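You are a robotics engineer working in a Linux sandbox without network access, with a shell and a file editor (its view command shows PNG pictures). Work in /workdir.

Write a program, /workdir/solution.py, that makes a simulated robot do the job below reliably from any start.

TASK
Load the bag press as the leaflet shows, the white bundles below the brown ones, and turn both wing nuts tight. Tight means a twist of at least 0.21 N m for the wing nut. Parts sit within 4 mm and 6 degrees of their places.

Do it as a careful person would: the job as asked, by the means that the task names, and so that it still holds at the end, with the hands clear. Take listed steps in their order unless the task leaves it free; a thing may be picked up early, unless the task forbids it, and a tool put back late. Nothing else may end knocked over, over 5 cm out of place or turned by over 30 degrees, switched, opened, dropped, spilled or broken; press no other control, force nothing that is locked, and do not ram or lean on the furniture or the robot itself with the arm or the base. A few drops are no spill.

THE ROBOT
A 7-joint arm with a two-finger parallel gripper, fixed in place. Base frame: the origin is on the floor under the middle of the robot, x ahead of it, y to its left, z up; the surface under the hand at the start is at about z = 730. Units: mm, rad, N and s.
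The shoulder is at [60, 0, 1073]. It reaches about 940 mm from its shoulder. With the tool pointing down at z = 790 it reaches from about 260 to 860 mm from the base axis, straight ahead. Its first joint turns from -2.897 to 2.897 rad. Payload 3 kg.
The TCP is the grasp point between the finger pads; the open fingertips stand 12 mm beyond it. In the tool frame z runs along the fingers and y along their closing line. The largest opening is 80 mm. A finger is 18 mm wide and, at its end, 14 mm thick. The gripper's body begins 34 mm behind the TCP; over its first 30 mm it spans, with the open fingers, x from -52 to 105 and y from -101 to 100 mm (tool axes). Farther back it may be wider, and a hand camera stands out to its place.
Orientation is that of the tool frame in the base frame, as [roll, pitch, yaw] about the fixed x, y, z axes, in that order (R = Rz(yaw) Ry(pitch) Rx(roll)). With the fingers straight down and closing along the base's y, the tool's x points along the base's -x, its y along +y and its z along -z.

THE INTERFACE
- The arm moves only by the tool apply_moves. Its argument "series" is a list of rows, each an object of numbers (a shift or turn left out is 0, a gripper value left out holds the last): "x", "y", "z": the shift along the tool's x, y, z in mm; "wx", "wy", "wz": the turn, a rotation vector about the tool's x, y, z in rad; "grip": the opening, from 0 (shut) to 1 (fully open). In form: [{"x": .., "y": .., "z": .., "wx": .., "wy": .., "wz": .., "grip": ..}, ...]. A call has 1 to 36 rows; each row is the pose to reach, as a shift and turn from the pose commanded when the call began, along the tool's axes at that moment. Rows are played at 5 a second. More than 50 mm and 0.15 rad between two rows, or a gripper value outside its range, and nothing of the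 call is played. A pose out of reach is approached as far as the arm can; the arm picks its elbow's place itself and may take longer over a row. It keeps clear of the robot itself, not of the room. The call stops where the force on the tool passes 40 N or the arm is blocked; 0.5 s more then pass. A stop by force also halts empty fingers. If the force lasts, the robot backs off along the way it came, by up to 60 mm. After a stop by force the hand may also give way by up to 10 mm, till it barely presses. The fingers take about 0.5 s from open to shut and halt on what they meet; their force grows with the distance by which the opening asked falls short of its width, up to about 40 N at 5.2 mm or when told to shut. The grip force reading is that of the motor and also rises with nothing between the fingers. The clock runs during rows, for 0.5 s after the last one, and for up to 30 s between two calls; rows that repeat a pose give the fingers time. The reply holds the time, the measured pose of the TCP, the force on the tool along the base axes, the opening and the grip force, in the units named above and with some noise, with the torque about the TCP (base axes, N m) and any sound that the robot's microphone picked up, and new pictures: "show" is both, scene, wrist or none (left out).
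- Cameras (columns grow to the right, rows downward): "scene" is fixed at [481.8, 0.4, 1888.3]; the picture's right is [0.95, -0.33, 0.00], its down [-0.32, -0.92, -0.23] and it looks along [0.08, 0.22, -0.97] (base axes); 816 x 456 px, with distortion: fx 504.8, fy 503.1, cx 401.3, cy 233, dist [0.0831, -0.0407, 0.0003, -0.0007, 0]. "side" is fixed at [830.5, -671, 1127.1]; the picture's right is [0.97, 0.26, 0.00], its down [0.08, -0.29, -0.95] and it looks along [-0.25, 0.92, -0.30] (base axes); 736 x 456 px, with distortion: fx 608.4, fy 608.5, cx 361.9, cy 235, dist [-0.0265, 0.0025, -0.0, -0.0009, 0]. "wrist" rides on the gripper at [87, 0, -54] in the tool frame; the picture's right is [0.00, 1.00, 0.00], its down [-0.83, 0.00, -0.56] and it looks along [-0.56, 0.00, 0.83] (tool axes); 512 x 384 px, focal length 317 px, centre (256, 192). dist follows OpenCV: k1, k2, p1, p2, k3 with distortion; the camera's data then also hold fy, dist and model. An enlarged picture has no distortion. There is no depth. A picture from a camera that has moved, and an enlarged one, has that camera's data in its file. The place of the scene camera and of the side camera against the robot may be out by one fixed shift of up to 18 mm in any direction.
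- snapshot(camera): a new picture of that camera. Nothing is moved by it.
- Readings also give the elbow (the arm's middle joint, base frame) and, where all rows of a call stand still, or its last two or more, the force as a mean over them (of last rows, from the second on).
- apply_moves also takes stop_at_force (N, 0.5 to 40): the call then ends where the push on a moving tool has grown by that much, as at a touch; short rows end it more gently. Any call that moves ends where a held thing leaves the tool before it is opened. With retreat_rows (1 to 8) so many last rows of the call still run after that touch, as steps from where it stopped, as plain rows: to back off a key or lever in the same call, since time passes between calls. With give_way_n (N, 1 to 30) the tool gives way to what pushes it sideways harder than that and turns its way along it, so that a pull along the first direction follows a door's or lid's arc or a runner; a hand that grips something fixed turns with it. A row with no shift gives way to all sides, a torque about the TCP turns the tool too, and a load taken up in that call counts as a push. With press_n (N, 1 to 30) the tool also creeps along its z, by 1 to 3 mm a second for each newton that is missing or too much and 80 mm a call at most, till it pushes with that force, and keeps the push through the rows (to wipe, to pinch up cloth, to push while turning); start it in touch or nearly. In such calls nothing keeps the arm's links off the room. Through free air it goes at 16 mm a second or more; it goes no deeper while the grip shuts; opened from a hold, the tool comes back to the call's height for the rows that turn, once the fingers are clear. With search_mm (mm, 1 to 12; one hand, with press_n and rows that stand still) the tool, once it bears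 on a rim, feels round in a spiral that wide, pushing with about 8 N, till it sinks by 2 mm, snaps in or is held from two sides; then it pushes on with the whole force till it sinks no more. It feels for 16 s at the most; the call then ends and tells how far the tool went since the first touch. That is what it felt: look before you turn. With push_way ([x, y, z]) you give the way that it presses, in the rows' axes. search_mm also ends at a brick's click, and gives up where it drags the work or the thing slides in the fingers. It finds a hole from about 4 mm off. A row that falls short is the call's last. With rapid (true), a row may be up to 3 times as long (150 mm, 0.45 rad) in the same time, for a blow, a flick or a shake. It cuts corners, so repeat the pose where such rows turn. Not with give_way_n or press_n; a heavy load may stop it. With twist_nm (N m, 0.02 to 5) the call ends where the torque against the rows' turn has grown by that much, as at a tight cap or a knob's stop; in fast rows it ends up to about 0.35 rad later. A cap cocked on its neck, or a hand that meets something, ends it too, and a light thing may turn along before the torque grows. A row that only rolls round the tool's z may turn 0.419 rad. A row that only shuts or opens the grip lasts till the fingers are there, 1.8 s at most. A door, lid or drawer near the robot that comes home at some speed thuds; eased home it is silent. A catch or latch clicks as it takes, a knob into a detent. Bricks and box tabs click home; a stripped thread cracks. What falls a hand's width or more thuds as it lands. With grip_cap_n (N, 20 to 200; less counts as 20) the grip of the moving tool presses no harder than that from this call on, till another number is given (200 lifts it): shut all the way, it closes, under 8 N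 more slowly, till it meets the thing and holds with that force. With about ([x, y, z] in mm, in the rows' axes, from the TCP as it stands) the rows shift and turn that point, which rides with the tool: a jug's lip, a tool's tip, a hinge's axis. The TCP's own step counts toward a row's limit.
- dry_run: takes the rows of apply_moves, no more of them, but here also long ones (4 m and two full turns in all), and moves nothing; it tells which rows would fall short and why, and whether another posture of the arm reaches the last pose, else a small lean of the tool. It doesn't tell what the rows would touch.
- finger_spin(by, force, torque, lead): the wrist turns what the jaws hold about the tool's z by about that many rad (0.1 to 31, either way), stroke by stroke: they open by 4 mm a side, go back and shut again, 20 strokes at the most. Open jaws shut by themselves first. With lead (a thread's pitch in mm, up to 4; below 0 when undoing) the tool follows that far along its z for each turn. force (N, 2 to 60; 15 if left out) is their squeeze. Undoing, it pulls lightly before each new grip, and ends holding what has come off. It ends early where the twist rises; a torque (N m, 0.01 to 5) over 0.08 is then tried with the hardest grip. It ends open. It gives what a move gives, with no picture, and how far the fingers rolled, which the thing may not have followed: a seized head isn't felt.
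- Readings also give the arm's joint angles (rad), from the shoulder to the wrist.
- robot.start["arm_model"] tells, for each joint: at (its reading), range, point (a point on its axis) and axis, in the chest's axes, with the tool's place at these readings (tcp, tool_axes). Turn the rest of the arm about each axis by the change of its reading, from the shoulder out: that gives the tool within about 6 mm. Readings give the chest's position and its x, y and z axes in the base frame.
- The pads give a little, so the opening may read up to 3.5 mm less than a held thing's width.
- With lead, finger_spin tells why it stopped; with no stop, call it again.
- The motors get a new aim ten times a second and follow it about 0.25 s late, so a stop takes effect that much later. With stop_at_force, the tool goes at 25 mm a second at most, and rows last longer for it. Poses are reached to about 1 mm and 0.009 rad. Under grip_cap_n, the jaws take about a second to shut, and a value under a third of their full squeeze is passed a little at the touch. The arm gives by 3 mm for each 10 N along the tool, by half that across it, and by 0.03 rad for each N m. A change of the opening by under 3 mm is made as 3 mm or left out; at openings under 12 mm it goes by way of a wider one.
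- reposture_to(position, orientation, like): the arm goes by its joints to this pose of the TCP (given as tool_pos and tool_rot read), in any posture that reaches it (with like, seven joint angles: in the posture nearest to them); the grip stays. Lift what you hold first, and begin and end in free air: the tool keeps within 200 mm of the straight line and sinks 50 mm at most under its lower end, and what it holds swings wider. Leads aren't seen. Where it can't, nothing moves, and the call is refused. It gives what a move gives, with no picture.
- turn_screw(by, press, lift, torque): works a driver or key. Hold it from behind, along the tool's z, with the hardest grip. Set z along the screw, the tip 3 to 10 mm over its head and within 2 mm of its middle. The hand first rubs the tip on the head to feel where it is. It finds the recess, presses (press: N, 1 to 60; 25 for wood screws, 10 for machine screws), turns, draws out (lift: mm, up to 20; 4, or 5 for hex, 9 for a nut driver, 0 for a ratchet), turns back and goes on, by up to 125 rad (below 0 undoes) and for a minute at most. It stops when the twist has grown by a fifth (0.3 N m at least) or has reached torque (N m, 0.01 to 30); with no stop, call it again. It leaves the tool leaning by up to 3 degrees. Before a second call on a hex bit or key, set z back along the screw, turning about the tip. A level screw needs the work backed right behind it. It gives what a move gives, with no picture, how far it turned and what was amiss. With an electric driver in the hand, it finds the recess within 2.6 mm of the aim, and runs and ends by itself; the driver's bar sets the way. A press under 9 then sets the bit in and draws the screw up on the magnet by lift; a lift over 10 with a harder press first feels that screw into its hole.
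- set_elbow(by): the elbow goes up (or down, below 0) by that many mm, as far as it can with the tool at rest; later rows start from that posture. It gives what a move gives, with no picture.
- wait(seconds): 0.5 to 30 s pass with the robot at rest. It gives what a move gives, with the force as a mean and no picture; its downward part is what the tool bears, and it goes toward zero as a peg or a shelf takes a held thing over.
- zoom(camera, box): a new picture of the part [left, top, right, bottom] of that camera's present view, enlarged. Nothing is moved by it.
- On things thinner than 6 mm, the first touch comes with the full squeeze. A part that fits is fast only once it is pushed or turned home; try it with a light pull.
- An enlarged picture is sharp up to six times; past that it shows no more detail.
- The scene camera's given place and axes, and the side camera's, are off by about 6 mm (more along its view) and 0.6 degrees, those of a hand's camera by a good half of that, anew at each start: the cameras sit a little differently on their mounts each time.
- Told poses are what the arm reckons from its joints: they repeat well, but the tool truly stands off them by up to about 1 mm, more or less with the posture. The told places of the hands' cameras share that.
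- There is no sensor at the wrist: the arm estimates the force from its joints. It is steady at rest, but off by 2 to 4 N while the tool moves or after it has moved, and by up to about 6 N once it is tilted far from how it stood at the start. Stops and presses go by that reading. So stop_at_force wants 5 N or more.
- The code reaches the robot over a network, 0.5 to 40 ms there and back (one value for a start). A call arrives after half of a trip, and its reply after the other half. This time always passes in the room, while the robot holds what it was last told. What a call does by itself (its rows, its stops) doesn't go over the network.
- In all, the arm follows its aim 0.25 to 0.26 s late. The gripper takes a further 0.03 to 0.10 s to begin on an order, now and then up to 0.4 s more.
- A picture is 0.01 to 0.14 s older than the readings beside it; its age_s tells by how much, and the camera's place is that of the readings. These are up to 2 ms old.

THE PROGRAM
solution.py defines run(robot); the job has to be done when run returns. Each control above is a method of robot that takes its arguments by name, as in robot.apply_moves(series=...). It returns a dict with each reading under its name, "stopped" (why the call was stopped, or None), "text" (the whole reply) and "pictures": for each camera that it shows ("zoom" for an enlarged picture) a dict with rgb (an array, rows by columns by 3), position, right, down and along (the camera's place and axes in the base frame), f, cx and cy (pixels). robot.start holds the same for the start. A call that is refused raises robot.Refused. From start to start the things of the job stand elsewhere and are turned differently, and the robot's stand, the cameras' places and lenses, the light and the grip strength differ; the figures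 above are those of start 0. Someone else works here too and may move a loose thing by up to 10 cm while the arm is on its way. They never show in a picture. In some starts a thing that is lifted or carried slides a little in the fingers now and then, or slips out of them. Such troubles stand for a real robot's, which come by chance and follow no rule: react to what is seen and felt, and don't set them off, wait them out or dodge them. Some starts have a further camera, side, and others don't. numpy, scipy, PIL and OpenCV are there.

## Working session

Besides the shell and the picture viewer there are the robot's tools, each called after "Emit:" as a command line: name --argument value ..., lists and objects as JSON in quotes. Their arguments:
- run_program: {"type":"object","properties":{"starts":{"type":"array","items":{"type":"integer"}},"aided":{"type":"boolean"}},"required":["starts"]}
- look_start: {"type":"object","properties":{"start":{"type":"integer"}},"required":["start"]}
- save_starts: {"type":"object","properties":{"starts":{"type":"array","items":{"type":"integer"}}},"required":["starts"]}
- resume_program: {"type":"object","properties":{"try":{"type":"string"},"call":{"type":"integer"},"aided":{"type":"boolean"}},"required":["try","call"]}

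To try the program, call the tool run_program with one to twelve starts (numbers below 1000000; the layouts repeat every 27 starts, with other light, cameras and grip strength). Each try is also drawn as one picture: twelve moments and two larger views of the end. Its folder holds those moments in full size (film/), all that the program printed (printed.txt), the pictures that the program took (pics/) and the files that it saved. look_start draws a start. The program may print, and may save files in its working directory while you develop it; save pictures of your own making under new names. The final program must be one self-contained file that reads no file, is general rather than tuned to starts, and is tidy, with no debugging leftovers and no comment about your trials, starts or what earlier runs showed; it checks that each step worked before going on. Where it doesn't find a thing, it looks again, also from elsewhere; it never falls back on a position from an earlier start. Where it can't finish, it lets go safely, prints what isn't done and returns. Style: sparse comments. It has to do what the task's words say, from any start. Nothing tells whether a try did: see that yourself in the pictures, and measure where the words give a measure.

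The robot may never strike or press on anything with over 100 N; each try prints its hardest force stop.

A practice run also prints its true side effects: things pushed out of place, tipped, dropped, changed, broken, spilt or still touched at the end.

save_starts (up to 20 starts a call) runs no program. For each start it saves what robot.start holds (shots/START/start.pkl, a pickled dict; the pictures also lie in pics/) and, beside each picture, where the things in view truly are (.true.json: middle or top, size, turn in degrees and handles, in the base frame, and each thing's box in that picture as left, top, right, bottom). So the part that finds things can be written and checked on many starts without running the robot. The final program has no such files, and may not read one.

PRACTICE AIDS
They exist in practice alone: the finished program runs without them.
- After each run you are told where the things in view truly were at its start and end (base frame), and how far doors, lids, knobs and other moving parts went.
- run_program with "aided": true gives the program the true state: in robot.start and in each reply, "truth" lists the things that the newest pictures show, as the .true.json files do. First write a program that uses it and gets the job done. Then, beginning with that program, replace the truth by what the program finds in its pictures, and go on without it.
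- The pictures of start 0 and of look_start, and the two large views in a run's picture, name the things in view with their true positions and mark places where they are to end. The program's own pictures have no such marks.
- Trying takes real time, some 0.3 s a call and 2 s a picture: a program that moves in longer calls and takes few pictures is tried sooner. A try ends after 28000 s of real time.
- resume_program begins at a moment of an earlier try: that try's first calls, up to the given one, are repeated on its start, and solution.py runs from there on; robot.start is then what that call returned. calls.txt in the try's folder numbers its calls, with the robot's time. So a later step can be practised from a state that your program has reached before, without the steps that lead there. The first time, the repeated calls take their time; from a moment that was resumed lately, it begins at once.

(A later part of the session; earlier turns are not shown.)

```bash
cd /workdir && cat src/c_view.py src/d_models.py
```

```text
# ---------------------------------------------------------------- pictures

def camera_pose(picture):
    axes = np.c_[picture["right"], picture["down"], picture["along"]]
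    return Pose(np.array(picture["position"], float), Rotation.from_matrix(axes).as_matrix())


def sample(image, pixels):
    return cv2.remap(image, np.asarray(pixels, np.float32), None, cv2.INTER_LINEAR, borderMode=cv2.BORDER_REPLICATE)


def ramp(x, zero, one):
    return np.clip((x - zero) / (one - zero), 0, 1)


def edge_strength(change):
    """The size of a change of colour, with hue counting more than brightness."""
    return np.linalg.norm(3 * change - 2 * change.mean(-1, keepdims=True), axis=-1)


class View:
    """A picture and its camera. Its tones are log(red/green), log(blue/green) and log(green)."""

    def __init__(self, picture):
        self.rgb = cv2.GaussianBlur(np.asarray(picture["rgb"], np.float32), (0, 0), 0.7)
        red, green, blue = cv2.split(np.log(self.rgb + 4))
        self.tones = cv2.merge([red - green, blue - green, green])
        self.pose = self.told = camera_pose(picture)
        self.focal = np.array([picture["f"], picture.get("fy", picture["f"])])
        self.middle = np.array([picture["cx"], picture["cy"]]) - 0.5
        self.radial = picture["dist"][:2] if "dist" in picture else (0, 0)
        self.size = np.array(self.rgb.shape[1::-1])
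        self.blind = np.zeros(self.rgb.shape[:2], np.uint8)
        smooth = cv2.blur(self.rgb, (1, 5))
        self.noise = 2 * np.percentile(edge_strength(smooth[::4, 2::4] - smooth[::4, :-2:4]), 40)

    def project(self, points):
        local = self.pose.local(points)
        flat = np.clip(local[..., :2] / np.maximum(local[..., 2:], 1), -1.2, 1.2)
        r2 = (flat ** 2).sum(-1, keepdims=True)
        return flat * (1 + self.radial[0] * r2 + self.radial[1] * r2 ** 2) * self.focal + self.middle

    def holds(self, pixels, border=0):
        return np.all((pixels >= border) & (pixels <= self.size - 1 - border), axis=-1)

    def pixels_per_mm(self, point):
        return self.focal[0] / self.pose.local(point)[2]

    def table_tone(self):
        """The table is the greenest large thing in view."""
        tones = self.tones[::3, ::3].reshape(-1, 3)
        return np.median(tones[tones[:, 0] < np.percentile(tones[:, 0], 12) + 0.06], axis=0)

    def on_level(self, pixel, z):
        ray = self.pose.R @ np.r_[(pixel - self.middle) / self.focal, 1]
        return self.pose.p + ray * (z - self.pose.p[2]) / ray[2]

    def from_above(self, point, half, grain):
        """Part of the picture, as the camera would take it if it looked straight down."""
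        n = round(half / grain)
        x, y = np.meshgrid(*[np.arange(-n, n + 1) * grain] * 2)
        eye = (self.pose.p - point) / grain
        return View({"rgb": sample(self.rgb, self.project(point + np.dstack([x, -y, 0 * x]))),
                     "position": self.pose.p, "right": (1, 0, 0), "down": (0, -1, 0), "along": -UP,
                     "f": eye[2], "cx": n + eye[0] + 0.5, "cy": n - eye[1] + 0.5})

    def edges_near(self, pixels, normals, reach):
        """For each pixel, the offset along its normal to the likeliest edge, and how clear that is."""
        steps = np.arange(-math.ceil(reach) - 2, math.ceil(reach) + 3)
        grid = pixels[:, None] + steps[:, None] * normals[:, None]
        along = normals[:, None, ::-1] * [1, -1]
        profile = sum(sample(self.rgb, grid + t * along) for t in (-1.5, 0, 1.5)) / 3
        slope = edge_strength(profile[:, 2:] - profile[:, :-2])
        before, here, after = slope[:, :-2], slope[:, 1:-1], slope[:, 2:]
        offsets = steps[2:-2] + np.clip(0.5 * (after - before) / np.maximum(2 * here - before - after, 1e-6), -1, 1)
        peak = np.maximum(here - self.noise, 0) * ((here >= before) & (here > after))
        clear = peak / (peak + 15)
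        best = np.arange(len(pixels)), np.argmax(clear * np.exp(-(offsets / reach) ** 2), axis=1)
        return offsets[best], clear[best]


class Camera:
    """Its told pose is corrected by base, in the base frame, and by mount, in its own."""

    def __init__(self, robot, name):
        self.robot, self.name = robot, name
        self.base = self.mount = frame()

    def corrected(self, view):
        view.pose = self.base @ view.told @ self.mount
        return view

    def snapshot(self):
        return self.corrected(View(self.robot.snapshot(camera=self.name)["pictures"][self.name]))


class HandCamera(Camera):
    def __init__(self, arm):
        super().__init__(arm.robot, "wrist")
        self.arm = arm
        self.lens = View(arm.robot.start["pictures"]["wrist"])
        self.eye = arm.pose.inverse() @ self.lens.told

    def pose_at(self, tool):
        return tool @ self.eye @ self.mount

    def snapshot(self):
        """The fingers leave two blind spots."""
        view = super().snapshot()
        for finger in np.split(self.arm.pose.place(fingers(self.arm.opening)), 2):
            cv2.fillConvexPoly(view.blind, cv2.convexHull(np.int32(view.project(finger))), 1)
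        view.blind = cv2.dilate(view.blind, np.ones((9, 9)))
        return view

    def zoom(self, point, radius):
        lens = self.lens
        lens.pose = self.pose_at(self.arm.pose)
        half = lens.size * np.clip(radius * lens.pixels_per_mm(point) / lens.size[1], 1 / 12, 1 / 2)
        middle = np.clip(lens.project(point), half, lens.size - half)
        box = np.r_[middle - half, middle + half].round().astype(int).tolist()
        return self.corrected(View(self.robot.zoom(camera=self.name, box=box)["pictures"]["zoom"]))


def drawn(view, outline, pose):
    """An outline's points, with their pixels and their normals in the picture."""
    points, tangents = outline(pose.local(view.pose.p))
    pixels = view.project(pose.place(points))
    ahead = view.project(pose.place(points + 0.1 * tangents)) - pixels
    return points, pixels, ahead[:, ::-1] * [1, -1] / (np.linalg.norm(ahead, axis=1, keepdims=True) + 1e-9)


def search_edges(view, outline, guesses, reach, grain):
    """Slides each guess over the picture, up to reach mm and level; gives (score, pose) pairs, the best first."""
    scale = min(1.0, 1 / (grain * view.pixels_per_mm(guesses[0].p)))
    small = cv2.resize(view.rgb, None, fx=scale, fy=scale, interpolation=cv2.INTER_AREA)
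    gx, gy = (cv2.Sobel(small, cv2.CV_32F, *d, scale=0.25) for d in ((1, 0), (0, 1)))
    slopes = [edge_strength(gx * math.cos(a) + gy * math.sin(a)) for a in np.arange(12) * pi / 12]
    n = math.ceil(reach * scale * view.pixels_per_mm(guesses[0].p))
    maps = np.array([np.pad(cv2.GaussianBlur(np.maximum(here - across, 0) / (here + 12), (0, 0), 0.8), 2 * n + 1)
                     for here, across in zip(slopes, slopes[6:] + slopes[:6])])
    windows = np.lib.stride_tricks.sliding_window_view(maps, (2 * n + 1, 2 * n + 1), axis=(1, 2))
    found = []
    for guess in guesses:
        _, pixels, normals = drawn(view, outline, guess)
        bins = np.round(np.arctan2(normals[:, 1], normals[:, 0]) * 12 / pi).astype(int) % 12
        corners = np.round((pixels + 0.5) * scale - 0.5).astype(int) + n + 1
        u, v = np.clip(corners, 0, np.array(windows.shape[2:0:-1]) - 1).T
        _, score, _, shift = cv2.minMaxLoc(windows[bins, v, u].mean(0))
        pixel = view.project(guess.p) + (np.array(shift) - n) / scale
        found.append((score, Pose(view.on_level(pixel, guess.p[2]), guess.R)))
    return sorted(found, key=lambda pair: -pair[0])


def fit_edges(views, outline, pose_of, spread, reaches):
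    """Fits an outline to the edges in the views.

    pose_of(x, view) poses it for the unknowns x, which start at 0 and are known to about spread.
    reaches are the search widths in mm, round by round. Gives x and the share of the outline that lies on an edge.
    """
    spread = np.asarray(spread, float)
    x = np.zeros(len(spread))
    share = 0.0
    for reach in reaches:
        rows = []
        for view in views:
            pose = pose_of(x, view)
            points, pixels, normals = drawn(view, outline, pose)
            seen = view.holds(pixels, 4)
            if seen.sum() < 8:
                continue
            points, pixels, normals = points[seen], pixels[seen], normals[seen]
            wide = max(1.5, reach * view.pixels_per_mm(pose.p))
            offsets, clear = view.edges_near(pixels, normals, wide)
            slopes = [((view.project(pose_of(x + 1e-3 * step, view).place(points)) - pixels) * normals).sum(1) / 1e-3
                      for step in np.diag(spread)]
            rows.append(np.c_[np.transpose(slopes), offsets, clear, np.full(len(points), wide)])
        if not rows:
            return x, 0.0
        rows = np.vstack(rows)
        J, (offsets, clear, wide) = rows[:, :-3], rows[:, -3:].T
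        step = np.zeros(len(x))
        for tolerance in (0.6, 0.4, 0.3, 0.3):
            weights = clear / (1 + ((offsets - J @ step) / (tolerance * wide)) ** 2) ** 2 / (1 + 0.3 * wide) ** 2
            step = np.linalg.solve((J.T * weights) @ J + np.eye(len(x)), (J.T * weights) @ offsets - x / spread)
        x = x + step * spread
        share = float(np.mean(ramp(clear, 0.1, 0.4) * np.exp(-((offsets - J @ step) / (0.7 * wide)) ** 2)))
    return x, share


def fit_pose(views, outline, guess, spread, reaches):
    """Refines a pose; spread holds how far it may be off along and about its own axes."""
    free = np.flatnonzero(spread)

    def pose_of(x, _=None):
        step = np.zeros(6)
        step[free] = x
        return guess.nudged(step)

    x, share = fit_edges(views, outline, pose_of, np.asarray(spread)[free], reaches)
    return pose_of(x), share


# ---------------------------------------------------------------- the parts
# Each has its origin under its middle. An outline gives the points and tangents of the edges that an eye sees.

TABLE = 730.0
STUD_X = 108.0
STUD_HEIGHT = 142.0
RIB_HEIGHT = 8.0
SIZES = {
    "bed": (270, 90, 14), "white bundle": (160, 54, 16), "brown bundle": (160, 54, 16), "board": (256, 56, 10),
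    "beam": (256, 56, 22), "rest": (200, 60, 8), "washer": (30, 30, 4), "nut": (18, 50, 26),
    "stud": (10, 10, STUD_HEIGHT), "metal": (44, 44, 20), "snag": (12, 10, 12),
}
ORDER = ("white bundle", "board", "white bundle", "board", "brown bundle", "board", "brown bundle", "beam")
WING = np.array([(7, 2.7), (12.3, 2.7), (24, 11.8), (24.8, 14.5), (24.8, 22), (23.6, 24.8), (21, 26), (17.5, 26),
                 (15, 24.3), (7, 11)])
WING_NORMALS = np.array([(b - a)[::-1] * [1, -1] / length(b - a) for a, b in zip(WING, WING[1:])])
HUB_RADIUS, HUB_HEIGHT, BORE_RADIUS = 9.0, 12.3, 5.2


def segment(a, b, gap=5.0):
    a, b = np.array(a, float), np.array(b, float)
    n = max(1, round(length(b - a) / gap))
    return a + np.outer((np.arange(n) + 0.5) / n, b - a), np.tile((b - a) / length(b - a), (n, 1))


def circle(middle, radius, n, facing=0.0, half=pi):
    angles = facing + half * ((np.arange(n) + 0.5) * 2 / n - 1)
    cos, sin = np.cos(angles), np.sin(angles)
    return middle + radius * np.c_[cos, sin, np.zeros(n)], np.c_[-sin, cos, np.zeros(n)]


def flanks(middle, radius, bottom, top, eye, gap):
    """The two lines that bound an upright cylinder."""
    toward = eye - middle
    angle = math.acos(min(1, radius / max(length(toward[:2]), 1e-6)))
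    feet = [middle + radius * way(heading(toward) + side * angle) for side in (-1, 1)]
    return [segment(at_height(foot, bottom), at_height(foot, top), gap) for foot in feet]


def joined(pieces):
    return np.vstack([piece[0] for piece in pieces]), np.vstack([piece[1] for piece in pieces])


def slab_outline(kind, eye):
    half = np.array(SIZES[kind]) / 2
    top = 2 * half[2]
    if eye[2] < half[2]:
        points, tangents = slab_outline(kind, at_height(eye, top - eye[2]))
        return points * [1, 1, -1] + top * UP, tangents
    pieces = []
    for axis, side in product((0, 1), (-1, 1)):
        face_shows = side * eye[axis] > half[axis]
        ends = np.zeros((2, 3))
        ends[:, axis] = side * half[axis]
        ends[:, 1 - axis] = np.array([-1, 1]) * (half[1 - axis] - 3)
        ends[:, 2] = 0 if face_shows and kind != "board" else top
        pieces.append(segment(*ends, gap=8))
    if kind in ("board", "beam"):
        pieces += [circle(np.array([x, 0, top]), 6.2, 20) for x in (-STUD_X, STUD_X)]
    if "bundle" in kind:
        pieces += [segment((x, -24, top), (x, 24, top), 4) for x in (-15, 15)]
    return joined(pieces)


def stud_outline(eye):
    """With the origin in the middle of the tip."""
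    tip = np.zeros(3)
    return joined([circle(tip, 4, 24), circle(-1.5 * UP, 5, 16, heading(eye), 1.8), *flanks(tip, 5, -7, -1.5, eye, 1)])


def washer_outline(eye):
    return joined([circle(4 * UP, 15, 48), circle(4 * UP, 5.5, 24), circle(0 * UP, 15, 14, heading(eye), 1.2)])


def tilt_of(thing):
    return math.acos(np.clip(thing.pose.R[2, 2], -1, 1))


def inside_nut(points):
    x, y, z = np.moveaxis(np.abs(points) * [1, 1, 0] + points * UP, -1, 0)
    r = np.hypot(x, y)
    hub = (r < HUB_RADIUS - 0.2) & (r > BORE_RADIUS + 0.2) & (z > 0.2) & (z < HUB_HEIGHT - 0.2)
    depth = np.stack([y, z], -1) @ WING_NORMALS.T - (WING[:-1] * WING_NORMALS).sum(1)
    return hub | ((x < 1.5) & (y > 7) & (depth.max(-1) < -0.3))


@cache
def nut_skin():
    hub = [circle(z * UP, HUB_RADIUS, 36)[0] for z in np.linspace(0, HUB_HEIGHT, 6)]
    rim = np.vstack([segment((1.6, *a), (1.6, *b), 1)[0] for a, b in zip(WING, WING[1:])])
    return np.vstack(hub + [rim * [face, side, 1] for face, side in product((-1, 1), repeat=2)])


def nut_outline(eye):
    pieces = flanks(np.zeros(3), HUB_RADIUS, 0.5, HUB_HEIGHT - 0.5, eye, 1.5)
    for z, faces_eye in ((0, eye[2] < 0), (HUB_HEIGHT, eye[2] > HUB_HEIGHT)):
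        pieces.append(circle(z * UP, HUB_RADIUS, 32))
        if faces_eye:
            pieces.append(circle(z * UP, BORE_RADIUS, 20))
    for side, face in product((-1, 1), (-1, 1)):
        for a, b, normal in zip(WING, WING[1:], WING_NORMALS):
            rim_shows = normal @ ((side * eye[1], eye[2]) - a) > 0
            if rim_shows != (face * eye[0] > 2):
                pieces.append(segment((1.6 * face, side * a[0], a[1]), (1.6 * face, side * b[0], b[1]), 1.6))
    points, tangents = joined(pieces)
    rays = eye - points
    rays /= np.linalg.norm(rays, axis=1, keepdims=True)
    seen = ~inside_nut(points[:, None] + np.arange(0, 30, 1.5)[:, None] * rays[:, None]).any(1)
    return points[seen], tangents[seen]
```

```bash
cd /workdir && cat src/e_find.py src/f_room.py
```

```text
# ---------------------------------------------------------------- finding things by colour and size

COLOURS = {"table": (0, 0), "grey": (0.22, 0.04), "wood": (0.36, -0.24), "red": (0.95, -0.14)}
COLOUR_OF = {"bed": "grey", "white bundle": "grey", "brown bundle": "wood", "board": "wood", "rest": "wood",
             "beam": "red"}


@dataclass(eq=False)
class Thing:
    kind: str
    pose: Pose
    score: float = 1.0


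def colours_of(tones):
    """The nearest of the colours, for tones taken against the table's."""
    nearest = np.argmin([np.linalg.norm(tones[..., :2] - tone, axis=-1) for tone in COLOURS.values()], axis=0)
    return {name: nearest == i for i, name in enumerate(COLOURS)}


class Plan:
    """A view redrawn from straight above at one level, as maps of where each colour is."""

    def __init__(self, view, middle, half, level, grain):
        self.middle, self.grain, self.n = at_height(middle, level), grain, round(half / grain)
        steps = np.arange(-self.n, self.n + 1) * grain
        x, y = np.meshgrid(steps, steps)
        self.points = self.middle + np.dstack([x, y, np.zeros_like(x)])
        pixels = view.project(self.points)
        self.tones = sample(view.tones, pixels) - view.table_tone()
        self.seen = view.holds(pixels) & (sample(view.blind, pixels) == 0)
        self.maps = {name: np.float32(mask & self.seen) for name, mask in colours_of(self.tones).items()}

    def depth(self, mask):
        """How far each point lies within the mask."""
        return np.minimum(cv2.distanceTransform(np.uint8(mask), cv2.DIST_L2, 5), 2 * self.n) * self.grain

    def broad(self, mask, radius):
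        """The parts of the mask that a disc of this radius fits into."""
        return self.depth(self.depth(mask) < radius) < radius + 4

    def best(self, score, angles, count, spacing):
        """The best places for a pattern. score(mean) rates it; mean(colour, x0, x1, y0, y1) averages over a box."""
        size = (2 * self.n + 1,) * 2
        top, top_angle = np.full(size, -np.inf, np.float32), np.zeros(size, np.float32)
        for angle in angles:
            turn = cv2.getRotationMatrix2D((self.n, self.n), math.degrees(angle), 1)
            turned = {}

            def mean(colour, x0, x1, y0, y1):
                if colour not in turned:
                    turned[colour] = cv2.warpAffine(self.maps[colour], turn, size)
                box = [2 * round((d / self.grain - 1) / 2) + 1 for d in (x1 - x0, y1 - y0)]
                shift = np.array([[1, 0, -(x0 + x1) / 2 / self.grain], [0, 1, -(y0 + y1) / 2 / self.grain]])
                return cv2.warpAffine(cv2.blur(turned[colour], box), shift, size)

            rated = cv2.warpAffine(score(mean), turn, size, flags=cv2.INTER_LINEAR | cv2.WARP_INVERSE_MAP)
            top_angle[rated > top] = angle
            top = np.maximum(top, rated)
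        found = []
        for _ in range(count):
            _, value, _, (u, v) = cv2.minMaxLoc(top)
            found.append((value, Pose(self.points[v, u], yawed(float(top_angle[v, u])))))
            cv2.circle(top, (u, v), round(spacing / self.grain), -1.0, -1)
        return found


def find_slabs(view, kind, middle, half, grain, count, base=TABLE):
    x, y, height = np.array(SIZES[kind]) * [0.5, 0.5, 1]
    colour = COLOUR_OF[kind]
    plan = Plan(view, middle, half, base + height, grain)
    if kind == "bed":
        plan.maps[colour] *= ramp(plan.tones[..., 2], 0.3, 0)
    plan.maps["goes on"] = np.maximum(plan.maps[colour], ~plan.seen)
    if kind == "white bundle":
        # At the table's edge it runs on into the pale floor.
        plan.maps[colour] *= ramp(plan.tones[..., 2], -0.6, -0.3)
        floor = plan.broad(plan.maps[colour] > 0.5, 38)
        plan.maps[colour][floor] *= 0.65
        plan.maps["goes on"][floor] = 0
    ends = [(x + 2, x + 12, -y, y), (-x - 12, -x - 2, -y, y)]
    sides = [(-x, x, y + 2, y + 12), (-x, x, -y - 12, -y - 2)]

    def score(mean):
        around = sum(mean("table", *box) for box in ends + sides) / 4
        return mean(colour, -x, x, -y, y) - np.maximum(*(mean("goes on", *box) for box in ends)) - 0.5 * (1 - around)

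    found = plan.best(score, np.radians(np.arange(0, 180, 3)), count, 45)
    return [Thing(kind, pose.lifted_to(base), value) for value, pose in found if value > 0.45]


def find_leaflet(view, middle):
    """Its pose has the origin in the middle of its foot, and y pointing behind it."""
    def score(mean):
        beside = mean("table", 230, 260, 0, 30) + mean("table", -260, -230, 0, 30)
        return np.minimum(1 - mean("table", -205, 205, 0, 20), mean("table", -205, 205, -20, 0)) \
            + 0.25 * beside - mean("table", -200, 200, 20, 150) - 0.5

    plan = Plan(view, middle, 900, TABLE, 4)
    _, rough = plan.best(score, heading(middle) + np.radians(np.arange(-162, -17, 6)), 1, 0)[0]
    value, pose = Plan(view, rough.p, 340, TABLE, 2).best(score, rough.yaw + np.radians(np.arange(-5, 5.5)), 1, 0)[0]
    return [Thing("leaflet", pose, value)] if value > 0.55 else []


def over(thing, points, margin):
    local = np.abs(thing.pose.local(points))
    return (local[..., 0] < SIZES[thing.kind][0] / 2 + margin) & (local[..., 1] < SIZES[thing.kind][1] / 2 + margin)


def find_metal(view, middle, half, grain, known, base=TABLE):
    """Small grey things: washers and nuts."""
    plan = Plan(view, middle, half, base + 14, grain)
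    grey = np.uint8(plan.maps["grey"] * (plan.tones[..., 1] > -0.045))
    ground = plan.points + (plan.points - view.pose.p) * 14 / (view.pose.p[2] - base - 14)
    for thing, points in product(known, (plan.points, ground)):
        if COLOUR_OF.get(thing.kind) == "grey":
            grey[over(thing, points, 6)] = 0
        if thing.kind == "leaflet":
            x, y, _ = np.moveaxis(thing.pose.local(points), -1, 0)
            grey[(y > -8) & (np.abs(x) < 220 + 0.3 * y)] = 0
    if view.pixels_per_mm(plan.middle) > 0.65:
        # From close by, a part on the table's edge can be told from the grey floor beyond it.
        grey[plan.broad(grey, 22)] = 0
    grey = cv2.morphologyEx(grey, cv2.MORPH_OPEN, np.ones((round(5.5 / grain),) * 2))
    _, labels, stats, _ = cv2.connectedComponentsWithStats(grey)
    cut_off = np.unique(labels[plan.depth(np.pad(plan.seen[1:-1, 1:-1], 1)) < 8])
    grey[(stats[labels, 2:4].max(-1) * grain > 120) | np.isin(labels, cut_off)] = 0
    rated = cv2.GaussianBlur(np.float32(grey), (0, 0), 12 / grain)
    found = []
    while True:
        _, value, _, (u, v) = cv2.minMaxLoc(rated)
        if value < 0.17:
            return found
        if value < 0.75:
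            found.append(Thing("metal", frame(*plan.points[v, u, :2], base), value))
        cv2.circle(rated, (u, v), round(32 / grain), 0.0, -1)


def fit_slab(view, kind, guess):
    spread = [4, 4, 0.5, 0, 0, 0.03]
    return fit_pose([view], lambda eye: slab_outline(kind, eye), guess, spread, [5, 3.5, 2.5, 1.5, 1.2])


def refit_slab(view, kind, guess):
    """The same, with a wider search where the first fit is poor."""
    first = fit_slab(view, kind, guess)
    if first[1] > 0.6:
        return first
    guesses = [guess @ frame(yaw=radians(turn)) for turn in range(-12, 13, 2)]
    second = fit_slab(view, kind, search_edges(view, lambda eye: slab_outline(kind, eye), guesses, 16, 1.5)[0][1])
    return max(first, second, key=lambda pair: pair[1])


def find_all_slabs(view, middle, half, grain, wanted, likely, least):
    """Up to the wanted number of each kind, no two in one place, with the least share of their edges showing."""
    wanted, rated, things = dict(wanted), [], []
    for kind in filter(wanted.get, wanted):
        for slab in filter(likely, find_slabs(view, kind, middle, half, grain, wanted[kind] + 4)):
            pose, share = refit_slab(view, kind, slab.pose)
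            if share > least:
                rated.append((slab.score + share, Thing(kind, pose.lifted_to(TABLE), share)))
    for _, thing in sorted(rated, key=lambda pair: -pair[0]):
        if wanted[thing.kind] and not any(over(other, thing.pose.p, 10) for other in things):
            wanted[thing.kind] -= 1
            things.append(thing)
    return things


def has_colour(view, kind, pose, table_tone):
    """Whether the face of a slab that is turned to the camera has its colour."""
    x, y, z = SIZES[kind]
    face = product(np.linspace(-0.45, 0.45, 10) * x, (-0.3 * y, 0.3 * y), [z * (pose.local(view.pose.p)[2] > z / 2)])
    tones = sample(view.tones, view.project(pose.place(list(face)))[None]) - table_tone
    return colours_of(tones)[COLOUR_OF[kind]].mean() > 0.7


def ways_to_fall(kind, stack):
    """A slab may lean with an end or a side raised, or lie on other things or on a stack this high."""
    lies = [(pitch, 0, 0) for pitch in (6, 13, 21, 30, 42, 55)] + [(0, roll, 0) for roll in (20, 45, 70, 90)]
    lies += [(0, 0, 0), (0, 0, 16), (0, 0, stack), (0, 0, STUD_HEIGHT), (15, 0, stack), (30, 0, stack)]
    for pitch, roll, lift in lies:
        for yaw in range(0, 360 if pitch or roll else 180, 4):
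            R = Rotation.from_euler("ZYX", [yaw, pitch, roll], degrees=True).as_matrix()
            yield Pose((lift - (skin_of(kind, 300) @ R.T)[:, 2].min()) * UP, R)


def fit_fallen(views, kind, guess):
    outline, spread = partial(slab_outline, kind), [8, 8, 10, 0.2, 0.12, 0.06]
    return Thing(kind, *fit_pose(views, outline, guess, spread, [9, 7, 5, 4, 3, 2, 1.5, 1.2]))


def find_fallen(views, kind, point, stack, table_tone):
    """Slabs of this kind near the point, however they lie; the best fits first."""
    lies, found, guesses = list(ways_to_fall(kind, stack)), [], []
    for view, step in product(views, product((-100, 0, 100), (-100, 0, 100), [0])):
        above = view.from_above(point + step + 25 * UP, 240, 2)
        found += search_edges(above, partial(slab_outline, kind), [lie.shifted(point + step) for lie in lies], 55, 2)
    for _, pose in sorted(found, key=lambda pair: -pair[0]):
        alike = sum(length(pose.p - other.p) < 30 and abs(pose.R[:, 0] @ other.R[:, 0]) > 0.985 for other in guesses)
        if alike < 3 and any(has_colour(view, kind, pose, table_tone) for view in views):
            guesses.append(pose)
            if len(guesses) == 120:
                break
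    slabs = [fit_fallen(views, kind, guess) for guess in guesses]
    return sorted((slab for slab in slabs if any(has_colour(view, kind, slab.pose, table_tone) for view in views)),
                  key=lambda slab: -slab.score)


def best_fit(view, outline, guesses, reach, grain, spread, tries):
    """Searches for a small part and refines the likeliest poses; gives the best one and its share of edges."""
    found = search_edges(view, outline, guesses, reach, grain)[:tries]
    reaches = grain * np.array([3, 2.5, 2, 1.5, 1, 0.8, 0.8])
    return max((fit_pose([view], outline, pose, spread, reaches) for _, pose in found), key=lambda pair: pair[1])


def fit_stud(view, point, reach, depth=0.0):
    """Its tip, up to reach beside the point and up to depth before or behind it."""
    sight = (view.pose.p - point) / length(view.pose.p - point)
    points = point + np.outer(np.unique(np.linspace(-depth, depth, 7)), sight)
    guesses = [frame(*p + np.array([i, j, 0]) * reach * 2 / 3) for p, i, j in product(points, (0, -1, 1), (0, -1, 1))]
    return best_fit(view, stud_outline, guesses, reach / 3, 0.25, [1, 1, depth / 5, 0, 0, 0], 4 + 4 * (depth > 0))


def fit_washer(view, point, reach, levels):
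    guesses = [Pose(at_height(point, z), np.eye(3)) for z in levels]
    return best_fit(view, washer_outline, guesses, reach, 0.6, [2, 2, 0.5, 0.01, 0.01, 0], len(levels))


def fit_nut(view, point, reach, base):
    """Tries the nut lying, rolled onto a wing, leaning on both wings and standing."""
    guesses = []
    for tilt, roll, step in ((88, 0, 10), (88, 22, 15), (88, -22, 15), (117, 0, 15), (0, 0, 10)):
        for yaw in range(0, 360 if tilt else 180, step):
            R = Rotation.from_euler("ZYZ", [yaw, tilt, roll], degrees=True).as_matrix()
            guesses.append(Pose(at_height(point, base + (10 if tilt else 13)) - 13 * R[:, 2], R))
    return best_fit(view, nut_outline, guesses, reach, 0.8, [4, 4, 4, 0.15, 0.15, 0.15], 6)


def greyness(view, thing, table_tone):
    """The share of a washer or a nut's hub that has the colour of metal."""
    ring, _ = circle(4 * UP, 10, 24) if thing.kind == "washer" else circle(6 * UP, 7, 24)
    tones = sample(view.tones, view.project(thing.pose.place(ring))[None]) - table_tone
    return colours_of(tones)["grey"].mean()


def underside(thing):
    """The height of its lowest point."""
    points = {"washer": circle(0 * UP, 15, 16)[0], "nut": nut_skin()}.get(thing.kind, skin_of(thing.kind, 300))
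    return thing.pose.place(points)[:, 2].min()


# ---------------------------------------------------------------- room for the hand

def skin(low, high, gap):
    """Points on the faces of a box."""
    points = np.array(list(product(*(np.linspace(a, b, math.ceil((b - a) / gap) + 1) for a, b in zip(low, high)))))
    return points[((points == low) | (points == high)).any(1)]


def skin_of(kind, gap=12):
    x, y, z = SIZES[kind]
    return skin((-x / 2, -y / 2, 0), (x / 2, y / 2, z), gap)


BODY = np.vstack([skin((-52, -101, -110), (52, 101, -34), 11), skin((52, -50, -90), (105, 50, -42), 11),
                  skin((105, -50, -90), (117, 50, -60), 12), skin((-50, -50, -260), (50, 50, -110), 13)])
FINGER = np.vstack([skin((-9, 0, -11), (9, 14, 12), 5), skin((-10, 0, -34), (10, 26, -11), 7)])
LEAFLET_LEAN = radians(27)


def fingers(opening):
    one = FINGER + [0, opening / 2, 0]
    return np.vstack([one, one * [1, -1, 1]])


def tip_depth(pitch):
    """How far the fingertips stand under the TCP."""
    return 12 * math.cos(pitch) + 9 * abs(math.sin(pitch))


def box_of(thing):
    """The middle and the half sizes."""
    if thing.kind == "leaflet":
        return thing.pose.nudged([0, -6, 0, -LEAFLET_LEAN, 0, 0]) @ frame(0, 80, 150), np.array([222, 80, 160])
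    half = np.array(SIZES[thing.kind]) / 2
    return thing.pose @ frame(z=half[2]), half


def middle_of(thing):
    return box_of(thing)[0].p


def gaps_to(points, thing):
    middle, half = box_of(thing)
    beyond = np.abs(middle.local(points)) - half
    return np.linalg.norm(np.maximum(beyond, 0), axis=-1) + np.minimum(beyond.max(-1), 0)


def clearance(points, things):
    return min((gaps_to(points, thing).min() for thing in things), default=math.inf)


def overlap(slab, others):
    """Whether a slab would have to pass through any of the others."""
    x, y, z = np.array(SIZES[slab.kind]) / 2
    return clearance(slab.pose.place(skin((8 - x, 8 - y, z), (x - 8, y - 8, z), 10)), others) < 0


class Room:
    """What is known of the table. The parts of the press are posed in the frame of its bed."""

    def __init__(self):
        self.things = []
        self.bed = None
        self.parts = [Thing("bed", frame()), Thing("stud", frame(-STUD_X)), Thing("stud", frame(STUD_X))]
        self.area = self.airspace = None

    def of(self, *kinds):
        return [thing for thing in self.things if thing.kind in kinds]

    def press(self):
        return [Thing(part.kind, self.bed @ part.pose) for part in self.parts] if self.bed else []

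    def obstacles(self, but=None):
        sure = [thing for thing in self.things if thing.kind != "metal" or thing.score > 0.22]
        return [thing for thing in sure if thing is not but] + self.press()

    def layers(self):
        return sum(part.kind in ORDER for part in self.parts)

    def top(self):
        """The height of the stack over the table."""
        return sum(SIZES[part.kind][2] for part in self.parts if part.kind in COLOUR_OF)

    def stud(self, end):
        return self.bed.place([end * STUD_X, 0, STUD_HEIGHT])

    def seat(self, end):
        """Where the stud leaves the stack."""
        return self.bed.place([end * STUD_X, 0, self.top()])

    def forget(self, thing):
        self.things = [other for other in self.things if other is not thing]

    def add(self, thing):
        """It takes the place of what was thought to lie there."""
        def replaced(old):
            if old.kind == "leaflet" or (old.kind in COLOUR_OF) != (thing.kind in COLOUR_OF):
                return False
            if thing.kind in COLOUR_OF:
                return over(thing, old.pose.p, 5) or overlap(thing, [old])
            return length((middle_of(old) - middle_of(thing))[:2]) < 24

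        self.things = [old for old in self.things if not replaced(old)] + [thing]

    def spare(self, tool, opening, but=None):
        """The room that the hand has left at this pose, beyond a margin."""
        body, tips = tool.place(BODY), tool.place(fingers(opening)) + UP
        if tips[:, 2].min() < TABLE:
            return -math.inf
        return min(clearance(tips, self.obstacles(but)) - 1.5,
                   clearance(body, self.obstacles()) - 5, body[:, 2].min() - TABLE - 4)

    def hidden(self, point, eye):
        """Whether the press stands between the two."""
        ray = (eye - point) / length(eye - point)
        return clearance(point + np.outer(np.arange(0, min(400, length(eye - point)), 5), ray), self.press()) < 1

    def may_rest(self, slab):
        """Whether a slab could stay like this: not sunk into the table or the leaflet, and propped if it is raised."""
        points, level = slab.pose.place(skin_of(slab.kind)), middle_of(slab)[2]
        propped = level < TABLE + 35 or clearance(points[points[:, 2] > level - 2], self.obstacles()) < 30
        return propped and points[:, 2].min() > TABLE - 7 and clearance(points, self.of("leaflet")) > -15

    def floors(self, point):
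        """The heights at which a small thing may lie here."""
        floors = [TABLE]
        for thing in self.of(*COLOUR_OF) + self.press():
            if thing.kind in COLOUR_OF and over(thing, point, 3):
                floors.append(thing.pose.p[2] + SIZES[thing.kind][2])
                if thing.kind == "rest":
                    floors.append(floors[-1] + RIB_HEIGHT)
        return floors

    def mark_area(self, plan, base):
        """The table is free between the things on it, and beyond them as far as it is seen to be bare.

        The air is free over that area, and from there to the robot's base.
        """
        slabs = self.of(*COLOUR_OF) + self.press()[:1]
        corners = np.vstack([slab.pose.place(skin_of(slab.kind, 300)) for slab in slabs]
                            + [leaflet.pose.place([(-200, 0, 0), (200, 0, 0)]) for leaflet in self.of("leaflet")])
        hull = np.zeros(plan.seen.shape, np.uint8)
        cv2.fillConvexPoly(hull, cv2.convexHull(np.int32((corners - plan.points[0, 0])[:, :2] / plan.grain)), 1)
        beyond = plan.depth(1 - hull)
        bare = (cv2.blur(plan.maps["table"], (11, 11)) > 0.4) | (beyond < 45)
        area = np.uint8(hull | (beyond < 130) & (plan.depth(bare) > 80))
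        outline = max(cv2.findContours(area, cv2.RETR_EXTERNAL, cv2.CHAIN_APPROX_SIMPLE)[0], key=cv2.contourArea)
        self.area = np.float32(outline[:, 0] * plan.grain + plan.points[0, 0, :2])
        self.airspace = cv2.convexHull(np.float32([*self.area, base[:2]]))

    def inside(self, point):
        """How far the point lies within that area."""
        return cv2.pointPolygonTest(self.area, (float(point[0]), float(point[1])), True)

    def off_the_walls(self, pose):
        """The pose, drawn toward the press till it is known to be in the open."""
        while cv2.pointPolygonTest(self.airspace, pose.p[:2].tolist(), True) < -30:
            pose = pose.shifted(10 * way(heading(self.bed.p - pose.p)))
        return pose
```

```bash
cd /workdir && cat src/g_plan.py src/h_hand.py
```

```text
# ---------------------------------------------------------------- planning

CARRY = TABLE + 195
HOP = 70.0


@dataclass
class Grasp:
    tool: Pose
    opening: float
    width: tuple
    pitch: float = 0.0
    lean: float = 0.0

    def holding(self, thing, tool):
        """The thing in the tool frame, once the jaws have centred it and squared it up."""
        pose = tool.nudged([0, 0, 0, -self.lean, 0, 0]).inverse() @ thing.pose
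        return Thing(thing.kind, pose.shifted([0, -middle_of(Thing(thing.kind, pose))[1], 0]))


def pressing_poses(point, angle, upright=False):
    """Tool poses with the shut fingertips on the point. Only upright ones touch it with their pads."""
    for pitch, turn in product((0,) if upright else (0, 25, -25, 35, 15, -15), range(0, 360, 15)):
        R = hand_at(angle + radians(turn), radians(pitch))
        yield Pose(point - R @ [-9 * np.sign(pitch), 0, 12], R)


def pinch(points):
    """For a thing's points in the tool frame: the middle of what the fingers would close on, and the risk of a slip."""
    def between(aside, deeper):
        return points[(np.abs(points[:, 0] - aside) < 9) & (points[:, 2] < 12 + deeper)]

    held, shifted = between(0, 0), [between(*shift) for shift in ((-1.5, 0), (1.5, 0), (0, -1.5), (0, 1.5))]
    if min(map(len, shifted)) < 12:
        return 0.0, math.inf
    low, high = held[:, 1].min(), held[:, 1].max()
    left, right = held[held[:, 1] < low + 0.7, ::2], held[held[:, 1] > high - 0.7, ::2]
    slant = np.linalg.norm(left[:, None] - right, axis=-1).min() / max(high - low, 3)
    a, b, c, d = (np.ptp(part[:, 1]) for part in shifted)
    return (low + high) / 2, slant + (abs(a - b) + abs(c - d)) / 6


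class Planner:
    def __init__(self, arm, camera, room):
        self.arm, self.chain, self.camera, self.room = arm, arm.chain, camera, room

    def leeway(self, pose):
        """The room that the wrist and the forearm have left at this pose; below 0 where it is out of reach."""
        joints = self.chain.solve(pose)
        if joints is None:
            return -math.inf
        return clearance(self.chain.limbs(joints), self.room.press() + self.room.of("leaflet")) - LIMB_RADIUS

    def reaches(self, *poses):
        return all(self.leeway(pose) > 3 for pose in poses)

    def roll_to(self, pose):
        return abs(self.chain.roll_of(pose) - self.arm.joints[6])

    def best(self, options, but, enough=4.0, least=0.0):
        """Of (cost, grasp) pairs, the cheapest grasp that is in reach and has room; a tight one costs more."""
        rated = []
        for cost, grasp in sorted(options, key=lambda pair: pair[0]):
            if rated and cost >= min(rated)[0]:
                break
            spare = self.chain.slack(grasp.tool) / 2 - 0.5
            for above in (0, 9, 18):
                if spare >= least:
                    spare = min(spare, self.room.spare(grasp.tool.shifted(above * UP), grasp.opening, but))
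            if spare >= least:
                spare = min(spare, self.leeway(grasp.tool) / 2, self.leeway(grasp.tool.lifted_to(CARRY)))
            if spare >= least:
                rated.append((cost + 5 * max(0, enough - spare), len(rated), grasp))
        return min(rated)[2] if rated else None

    def passable(self, path, load, things, margin):
        cloud = np.vstack([BODY[::3], load])
        return all(clearance(pose.place(cloud), things) > margin and self.chain.solve(pose, 0.03) is not None
                   for pose in path)

    def route(self, goal, load):
        """An arc to the goal; by way of the nearer part of the table where the direct one is tight."""
        start, chain = self.arm.aim, self.chain
        cloud, things = np.vstack([BODY[::3], load]), self.room.of("leaflet")
        tight = min(20, *(clearance(pose.place(cloud), things) for pose in (start, goal))) - 1
        path = self.arm.sweep(start, goal)
        for radius in (660, 540):
            if self.passable(path, load, things, tight):
                break
            near = [Pose(chain.polar(chain.azimuth(pose.p), min(chain.radius(pose.p), radius), max(pose.p[2], CARRY)),
                         hand_at(chain.azimuth(pose.p) + pi - chain.roll_of(pose))) for pose in (start, goal)]
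            stops = [start, *near, goal]
            path = [pose for a, b in zip(stops, stops[1:]) for pose in self.arm.sweep(a, b)]
        return path

    def low_route(self, goal, load):
        """An arc close over the table, if nothing stands in its way."""
        path = self.arm.sweep(self.arm.aim, goal)
        over_table = all(pose.place(BODY)[:, 2].min() > TABLE + 25 and self.leeway(pose) > 15 for pose in path)
        return path if over_table and self.passable(path, load, self.room.obstacles(), 15) else None

    def viewpoints(self, point, angles=(), ahead=0.0):
        """Poses with the point in sight of the hand's camera, at these headings first."""
        chain = self.chain
        azimuth, z = chain.azimuth(point), max(CARRY, point[2] + 170)
        poses = sorted((Pose(at_height(point + ahead * way(a), z), hand_at(a)) for a in angles), key=self.roll_to)
        near = chain.polar(azimuth, min(chain.radius(point), 775), z)
        poses += [Pose(near, hand_at(azimuth + radians(turn))) for turn in (180, 250, 110, 300, 215, 145, 360)]
        for pose in map(self.room.off_the_walls, poses):
            clear = self.room.spare(pose, 80) > 5 and not self.room.hidden(point, self.camera.pose_at(pose).p)
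            if clear and self.reaches(pose):
                yield pose

    def slab_grasps(self, slab, shifts, pitches=(0,), leans=(0,), lifts=(0,)):
        """A lean points the fingers outward across the slab, to reach farther."""
        for end, pitch, lean, opening in product((0, pi), np.radians(pitches), np.radians(leans), (68, 62)):
            along = slab.pose @ frame(yaw=end)
            outward = -lean * np.sign(along.local(self.chain.shoulder)[1])
            R = hand_at(0, pitch) @ rotation([outward, 0, 0])
            depth = -(fingers(opening) @ R[2]).min()
            width = (40, 56) if "bundle" in slab.kind else (52, 58.5 + 10 * lean)
            for shift, lift in product(shifts, lifts):
                tool = along @ Pose(np.array([-shift, -9 * R[1, 2], 1.5 + lift + depth]), R)
                cost = 0.2 * abs(shift - 20) + 15 * abs(pitch) + 80 * lean + lift + 68 - opening
                yield cost + 0.3 * self.roll_to(tool), Grasp(tool, opening, width, pitch, outward)

    def slab_grasp(self, slab, but, least=0.0):
        """The hand holds it off its middle, to fit between the studs with its camera."""
        shifts = (20, 30, 40, 0, -20, -40) if slab.kind == "beam" else (20, 30, 40)
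        return self.best(self.slab_grasps(slab, shifts), but, least=least)

    def awkward_grasp(self, slab, but, least=0.0, lifts=(0,)):
        """Any hold that will do to move a slab. Only the beam is thick and firm enough for leaning fingers."""
        leans = (0, 6, 11) if slab.kind == "beam" and self.far_out(slab) else (0,)
        grasps = self.slab_grasps(slab, range(-60, 61, 20), (0, 12, -12, 24, -24, 34), leans, lifts)
        return self.best(grasps, but, least=least)

    def far_out(self, slab):
        return self.chain.slack(Pose(slab.pose.p + 20 * UP, hand_at(0))) < 10

    def can_press(self, tool, slab):
        return self.chain.slack(tool) > 4 and self.room.spare(tool, 0, slab) > 0 and self.reaches(tool)

    def pull_down(self, slab):
        """A tool pose with the shut fingers on a leaning slab, and a shift that draws it off its prop."""
        (x, y, z), normal = SIZES[slab.kind], slab.pose.R[:, 2]
        edge = np.sign(slab.pose.R[2, 1]) * (abs(slab.pose.R[2, 1]) > 0.8)
        footprint = slab.pose.place(skin_of(slab.kind)) * [1, 1, 0] + (TABLE + 5) * UP
        options = []
        for turn, along in product(range(0, 360, 30), (0, -0.2, 0.2, -0.35, 0.35)):
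            shift = 60 * way(heading(normal) + radians(turn))
            path = footprint + np.outer([0.25, 1], shift)[:, None]
            blocked = sum((gaps_to(path, thing) < 0).mean() * (1 if thing in self.room.of(*ORDER) else 3)
                          for thing in self.room.obstacles(slab))
            cost = 200 * blocked + 0.1 * abs(wrap(turn, 360)) + 30 * abs(along)
            cost -= min(self.room.inside(slab.pose.p + shift), 30)
            point = slab.pose.place([along * x, edge * y / 2, z - abs(edge) * z / 2])
            options.append((cost, len(options), point, shift))
        for _, _, point, shift in sorted(options):
            for tool in pressing_poses(point, slab.pose.yaw):
                if self.can_press(tool, slab) and self.can_press(tool.shifted(shift), slab):
                    return tool, shift
        raise Trouble(f"there is no room to get at the {slab.kind}")

    def drag(self, slab, upright):
        """A tool pose with the shut fingers on a slab, and shifts that slide it toward where it can be gripped."""
        x, y, z = SIZES[slab.kind]
        for along, across in product((0, -0.3, 0.3), repeat=2):
            tools = list(pressing_poses(slab.pose.place([along * x, across * y, z]), slab.pose.yaw, upright))
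            tool, shifts = self.slide_path(slab, tools)
            if tool:
                return (tool, shifts) if shifts else None
        return None

    def slide_path(self, slab, tools, step=12):
        """Searches a grid for the best way; gives the tool pose that goes farthest along it, and its shifts.

        Where there is no other way, the slab may nudge loose slabs aside.
        """
        room, others = self.room, self.room.obstacles(slab)
        fixed = [thing for thing in others if thing not in room.of(*ORDER)]
        outline = slab.pose.place(skin_of(slab.kind))

        def shift(node):
            return yawed(slab.pose.yaw) @ [*node, 0] * step

        @cache
        def works(tool, node):
            return self.can_press(tools[tool].shifted(shift(node)), slab)

        tight = min(6, clearance(outline, others) - 2)
        edge = min(25, room.inside(slab.pose.p)) - 25
        queue, done, path, limit = [(0.0, [(0, 0)])], set(), [], 150
        while queue and queue[0][0] < limit:
            cost, nodes = heapq.heappop(queue)
            node = nodes[-1]
            if node in done:
                continue
            done.add(node)
            moved, gap = Thing(slab.kind, slab.pose.shifted(shift(node))), clearance(outline + shift(node), others)
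            if gap < -10 or clearance(outline + shift(node), fixed) < tight or room.inside(moved.pose.p) < edge:
                continue
            if not any(all(works(tool, node) for node in nodes[-2:]) for tool in range(len(tools))):
                continue
            if len(nodes) > 1 and self.slab_grasp(moved, slab, least=5):
                path = nodes
                break
            if not path and self.awkward_grasp(moved, slab, least=2 * (len(nodes) > 1)):
                path, limit = nodes, cost + 14
            for i, j in product((-1, 0, 1), repeat=2):
                more = math.hypot(i, j) * (1 + max(0, 18 - gap) / 8 + 6 * (gap < tight))
                heapq.heappush(queue, (cost + more, nodes + [(node[0] + i, node[1] + j)]))
        legs = [len(list(takewhile(partial(works, tool), path[:14]))) for tool in range(len(tools))]
        return tools[np.argmax(legs)] if path else None, [shift(node) for node in path[1:max(legs)]]

    def washer_grasp(self, washer):
        """On the rest it lies on a rib, which the fingertips may only pass by its sides."""
        rests = self.room.of("rest") if TABLE + 12 < washer.pose.p[2] < TABLE + 20 else []
        along = rests[0].pose.yaw if rests else 0.0
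        options = []
        for turn, pitch in product(range(0, 360, 10), np.radians([0, 8, -8, 15, -15])):
            askew = abs(wrap(turn - 90, 180)) * bool(rests)
            sunk = rests and askew <= 30
            R = hand_at(along + radians(turn), pitch)
            if sunk:
                tool = Pose(washer.pose.p + 2 * UP - 8 * R[:, 2], R)
            else:
                tool = Pose(washer.pose.p + 0.8 * UP - R @ [-7 * np.sign(pitch), 0, 12], R)
            cost = 5 * (not sunk) + 60 * abs(pitch) + 0.05 * askew + 0.3 * self.roll_to(tool)
            options.append((cost, Grasp(tool, 40, (26, 32), pitch)))
        return self.best(options, washer)

    def over_nut(self, nut, point, angle, pitch):
        """With the fingertips just clear of what the nut lies on."""
        floor = underside(nut) if underside(nut) > TABLE + 5 else TABLE
        return Pose(at_height(point, floor + 1.6 + tip_depth(pitch)), hand_at(angle, pitch))

    def raising_grasp(self, nut, but):
        """A lying nut, by its wing tips and from its upper side."""
        options = []
        pitches = ((pi, 42), (pi, 35), (0, -26), (pi, 30), (0, -20)) if tilt_of(nut) < 1.75 else ((pi, 10), (0, -10))
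        for turn, pitch in pitches:
            tool = self.over_nut(nut, nut.pose.place([0, 0, 19]), heading(nut.pose.R[:, 2]) + turn, radians(pitch))
            options.append((len(options), Grasp(tool, 62, (45, 52), radians(pitch))))
        return self.best(options, but, enough=2)

    def loose_grasp(self, nut):
        """Any hold that will do to move a nut."""
        span, points = heading(nut.pose.R[:, 1]), nut.pose.place(nut_skin())
        options = []
        for turn, pitch, off in product(range(0, 360, 10), (0, 15, -15, 25, -28, 32, 38, 44), range(-24, 25, 4)):
            angle = span + radians(turn)
            tool = self.over_nut(nut, middle_of(nut) + off * way(angle), angle, radians(pitch))
            local = tool.local(points)
            middle, risk = pinch(local)
            if risk < math.inf:
                opening = min(80, 2 * np.abs(local[:, 1] - middle).max() + 13)
                grasp = Grasp(tool @ frame(y=middle), opening, (1.2, 54), radians(pitch))
                off_the_pads = max(abs(local[:, 0].mean()), local[:, 2].mean() - 3)
                options.append((20 * min(risk, 0.8) + 4 * off_the_pads + 0.2 * abs(pitch), grasp))
        return self.best(options, nut, enough=3)

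    def standing_grasp(self, nut):
        options = []
        for end in (0, pi):
            tool = Pose(nut.pose.place([0, 0, 19]), hand_at(nut.pose.yaw + end))
            options.append((self.roll_to(tool), Grasp(tool, 62, (45, 52))))
        return self.best(options, nut)

    def suits_nut(self, nut):
        """Whether a nut that is let go like this can be taken the next step on."""
        if tilt_of(nut) > radians(45):
            return self.raising_grasp(nut, None)
        return self.standing_grasp(Thing("nut", frame(*nut.pose.p[:2], TABLE, heading(nut.pose.R[:, 1]) - pi / 2)))

    def free_spots(self):
        """Places with room around them; those far from the table's edges first, in case something falls."""
        chain, room = self.chain, self.room
        azimuth = chain.azimuth(room.bed.p)
        spots = [chain.polar(azimuth + radians(turn), radius, TABLE + 5)
                 for turn in range(-60, 61, 3) for radius in range(400, 751, 25)]
        rated = []
        for spot in spots:
            gap, inside = clearance(spot, room.obstacles()), room.inside(spot)
            if gap > 40 and inside > 25:
                effort = 0.2 * abs(chain.radius(spot) - 580) + 0.15 * length(spot - self.arm.pose.p)
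                space = min(gap, 70) + min(clearance(spot, room.press()), 140) + min(inside, 160)
                rated.append((effort - space, len(rated), spot))
        return [spot for _, _, spot in sorted(rated)]

    def setting_down(self, held, pitch, opening, suits):
        """A tool pose with this pitch that lays the held thing on a free spot."""
        cloud, corners = skin_of(held.kind), skin_of(held.kind, 300)
        hanging = Thing(held.kind, Pose(0 * UP, hand_at(0, pitch)) @ held.pose)
        z = TABLE + max(1.6 + tip_depth(pitch), -underside(hanging))
        for spot in self.free_spots():
            poses = [Pose(at_height(spot, z), hand_at(radians(turn), pitch)) for turn in range(0, 360, 15)]
            for tool in sorted(poses, key=self.roll_to):
                laid = Thing(held.kind, tool @ held.pose)
                within = min(map(self.room.inside, laid.pose.place(corners)))
                if within < 5 or clearance(laid.pose.place(cloud), self.room.obstacles()) < 15:
                    continue
                easy = all(self.chain.solve(pose, 0.25) is not None for pose in (tool, tool.lifted_to(CARRY)))
                clear = easy and self.leeway(tool) > 8 and self.room.spare(tool.shifted(6 * UP), opening) > 0
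                if clear and suits(laid):
                    return tool
        raise Trouble("no free place on the table")


# ---------------------------------------------------------------- moving and holding

class Hand:
    """held is posed in the tool frame."""

    def __init__(self, arm, plan, room):
        self.arm, self.plan, self.room = arm, plan, room
        self.held = self.grasp = None

    def rise(self, z=CARRY):
        arm = self.arm
        if arm.aim.p[2] < z - 2 and not arm.line(arm.aim.lifted_to(z)):
            self.check_hold()
            arm.move(arm.aim.lifted_to(z))
        self.check_hold()

    def load(self):
        return self.held.pose.place(skin_of(self.held.kind, 25)) if self.held else fingers(80)

    def fly(self, goal, opening=None):
        """Goes to the goal, or to the carrying height over it."""
        self.rise()
        self.arm.travel(self.plan.route(goal.lifted_to(max(CARRY, goal.p[2])), self.load()), opening)
        self.check_hold()

    def holds(self):
        low, high = self.grasp.width
        return low < self.arm.opening < high

    def check_hold(self):
        if self.held and not self.holds():
            raise Trouble(f"the {self.held.kind} slipped out")

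    def hover(self, grasp, gap):
        self.fly(grasp.tool, grasp.opening)
        self.arm.settle(grasp.tool.shifted(gap * UP))

    def take(self, thing, grasp):
        """From the hover over it."""
        arm = self.arm
        if not arm.lower(grasp.tool.p[2], 8) and arm.pose.p[2] > grasp.tool.p[2] + 2:
            tips = arm.pose.place([(0, side * (grasp.opening / 2 + 7), 12) for side in (-1, 1)])
            self.room.things += [Thing("snag", frame(*tip - 12 * UP, arm.pose.yaw)) for tip in tips]
            raise Trouble(f"the hand met something over the {thing.kind}")
        arm.grip(0, grip_cap_n=28 if "bundle" in thing.kind else 200)
        self.grasp = grasp
        if not self.holds():
            arm.grip(grasp.opening)
            raise Trouble(f"the grip missed the {thing.kind}")
        self.room.forget(thing)
        self.held = grasp.holding(thing, arm.pose)

    def release(self):
        self.arm.grip(min(80, max(self.grasp.opening, self.arm.opening + 14)))
        held, self.held = self.held, None
        return Thing(held.kind, self.arm.pose @ held.pose)

    def set_down(self, tool):
        """A nut is kept low, as it would bounce far."""
        low = None
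        if self.held.kind == "nut":
            self.rise(self.arm.aim.p[2] + HOP)
            low = self.plan.low_route(tool.shifted(HOP * UP), np.vstack([self.load(), fingers(50)]))
        if low:
            self.arm.travel(low)
        else:
            self.fly(tool)
        if self.arm.line(tool.shifted(30 * UP)) and self.holds():
            self.arm.lower(tool.p[2], 7, 16)
        self.check_hold()
        if self.arm.pose.p[2] > tool.p[2] + (15 if self.held.kind in COLOUR_OF else 6):
            self.room.add(Thing("metal", frame(*tool.p[:2], TABLE), 0.5))
            raise Trouble(f"something is in the way where the {self.held.kind} was to go")
        self.arm.ease_off()
        thing = self.release()
        self.room.add(thing)
        self.rise()
        return thing

    def slide(self, shifts, depth):
        """Feels for a slab under the shut fingers, presses lightly on it and draws it along, slowly."""
        arm = self.arm
        if arm.lower(arm.aim.p[2] - depth, 6, depth):
            raise Trouble("the fingers found nothing to press on")
        stops = [arm.aim.lifted_to(arm.pose.p[2] - 3).shifted(shift) for shift in [0 * UP, *shifts]]
        arm.line(stops[0], 0.8)
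        arm.play([pose for a, b in zip(stops, stops[1:]) for pose in a.steps_to(b, 1.6)] + stops[-1:], stop_at_force=20)

    def drag(self, slab, tool, shifts):
        self.fly(tool, 0)
        self.arm.move(tool.shifted(22 * UP))
        self.slide(shifts, 29)
        slab.pose = slab.pose.shifted(at_height(self.arm.pose.p - tool.p, 0))
        self.rise()

    def pull_down(self, tool, shift):
        """Draws a leaning slab off its prop, in stretches, since it sinks on the way."""
        self.fly(tool, 0)
        self.arm.move(tool.shifted(22 * UP))
        for _ in range(4):
            self.slide([shift / 4], 34)
            self.rise(self.arm.pose.p[2] + 5)
        self.rise()
```

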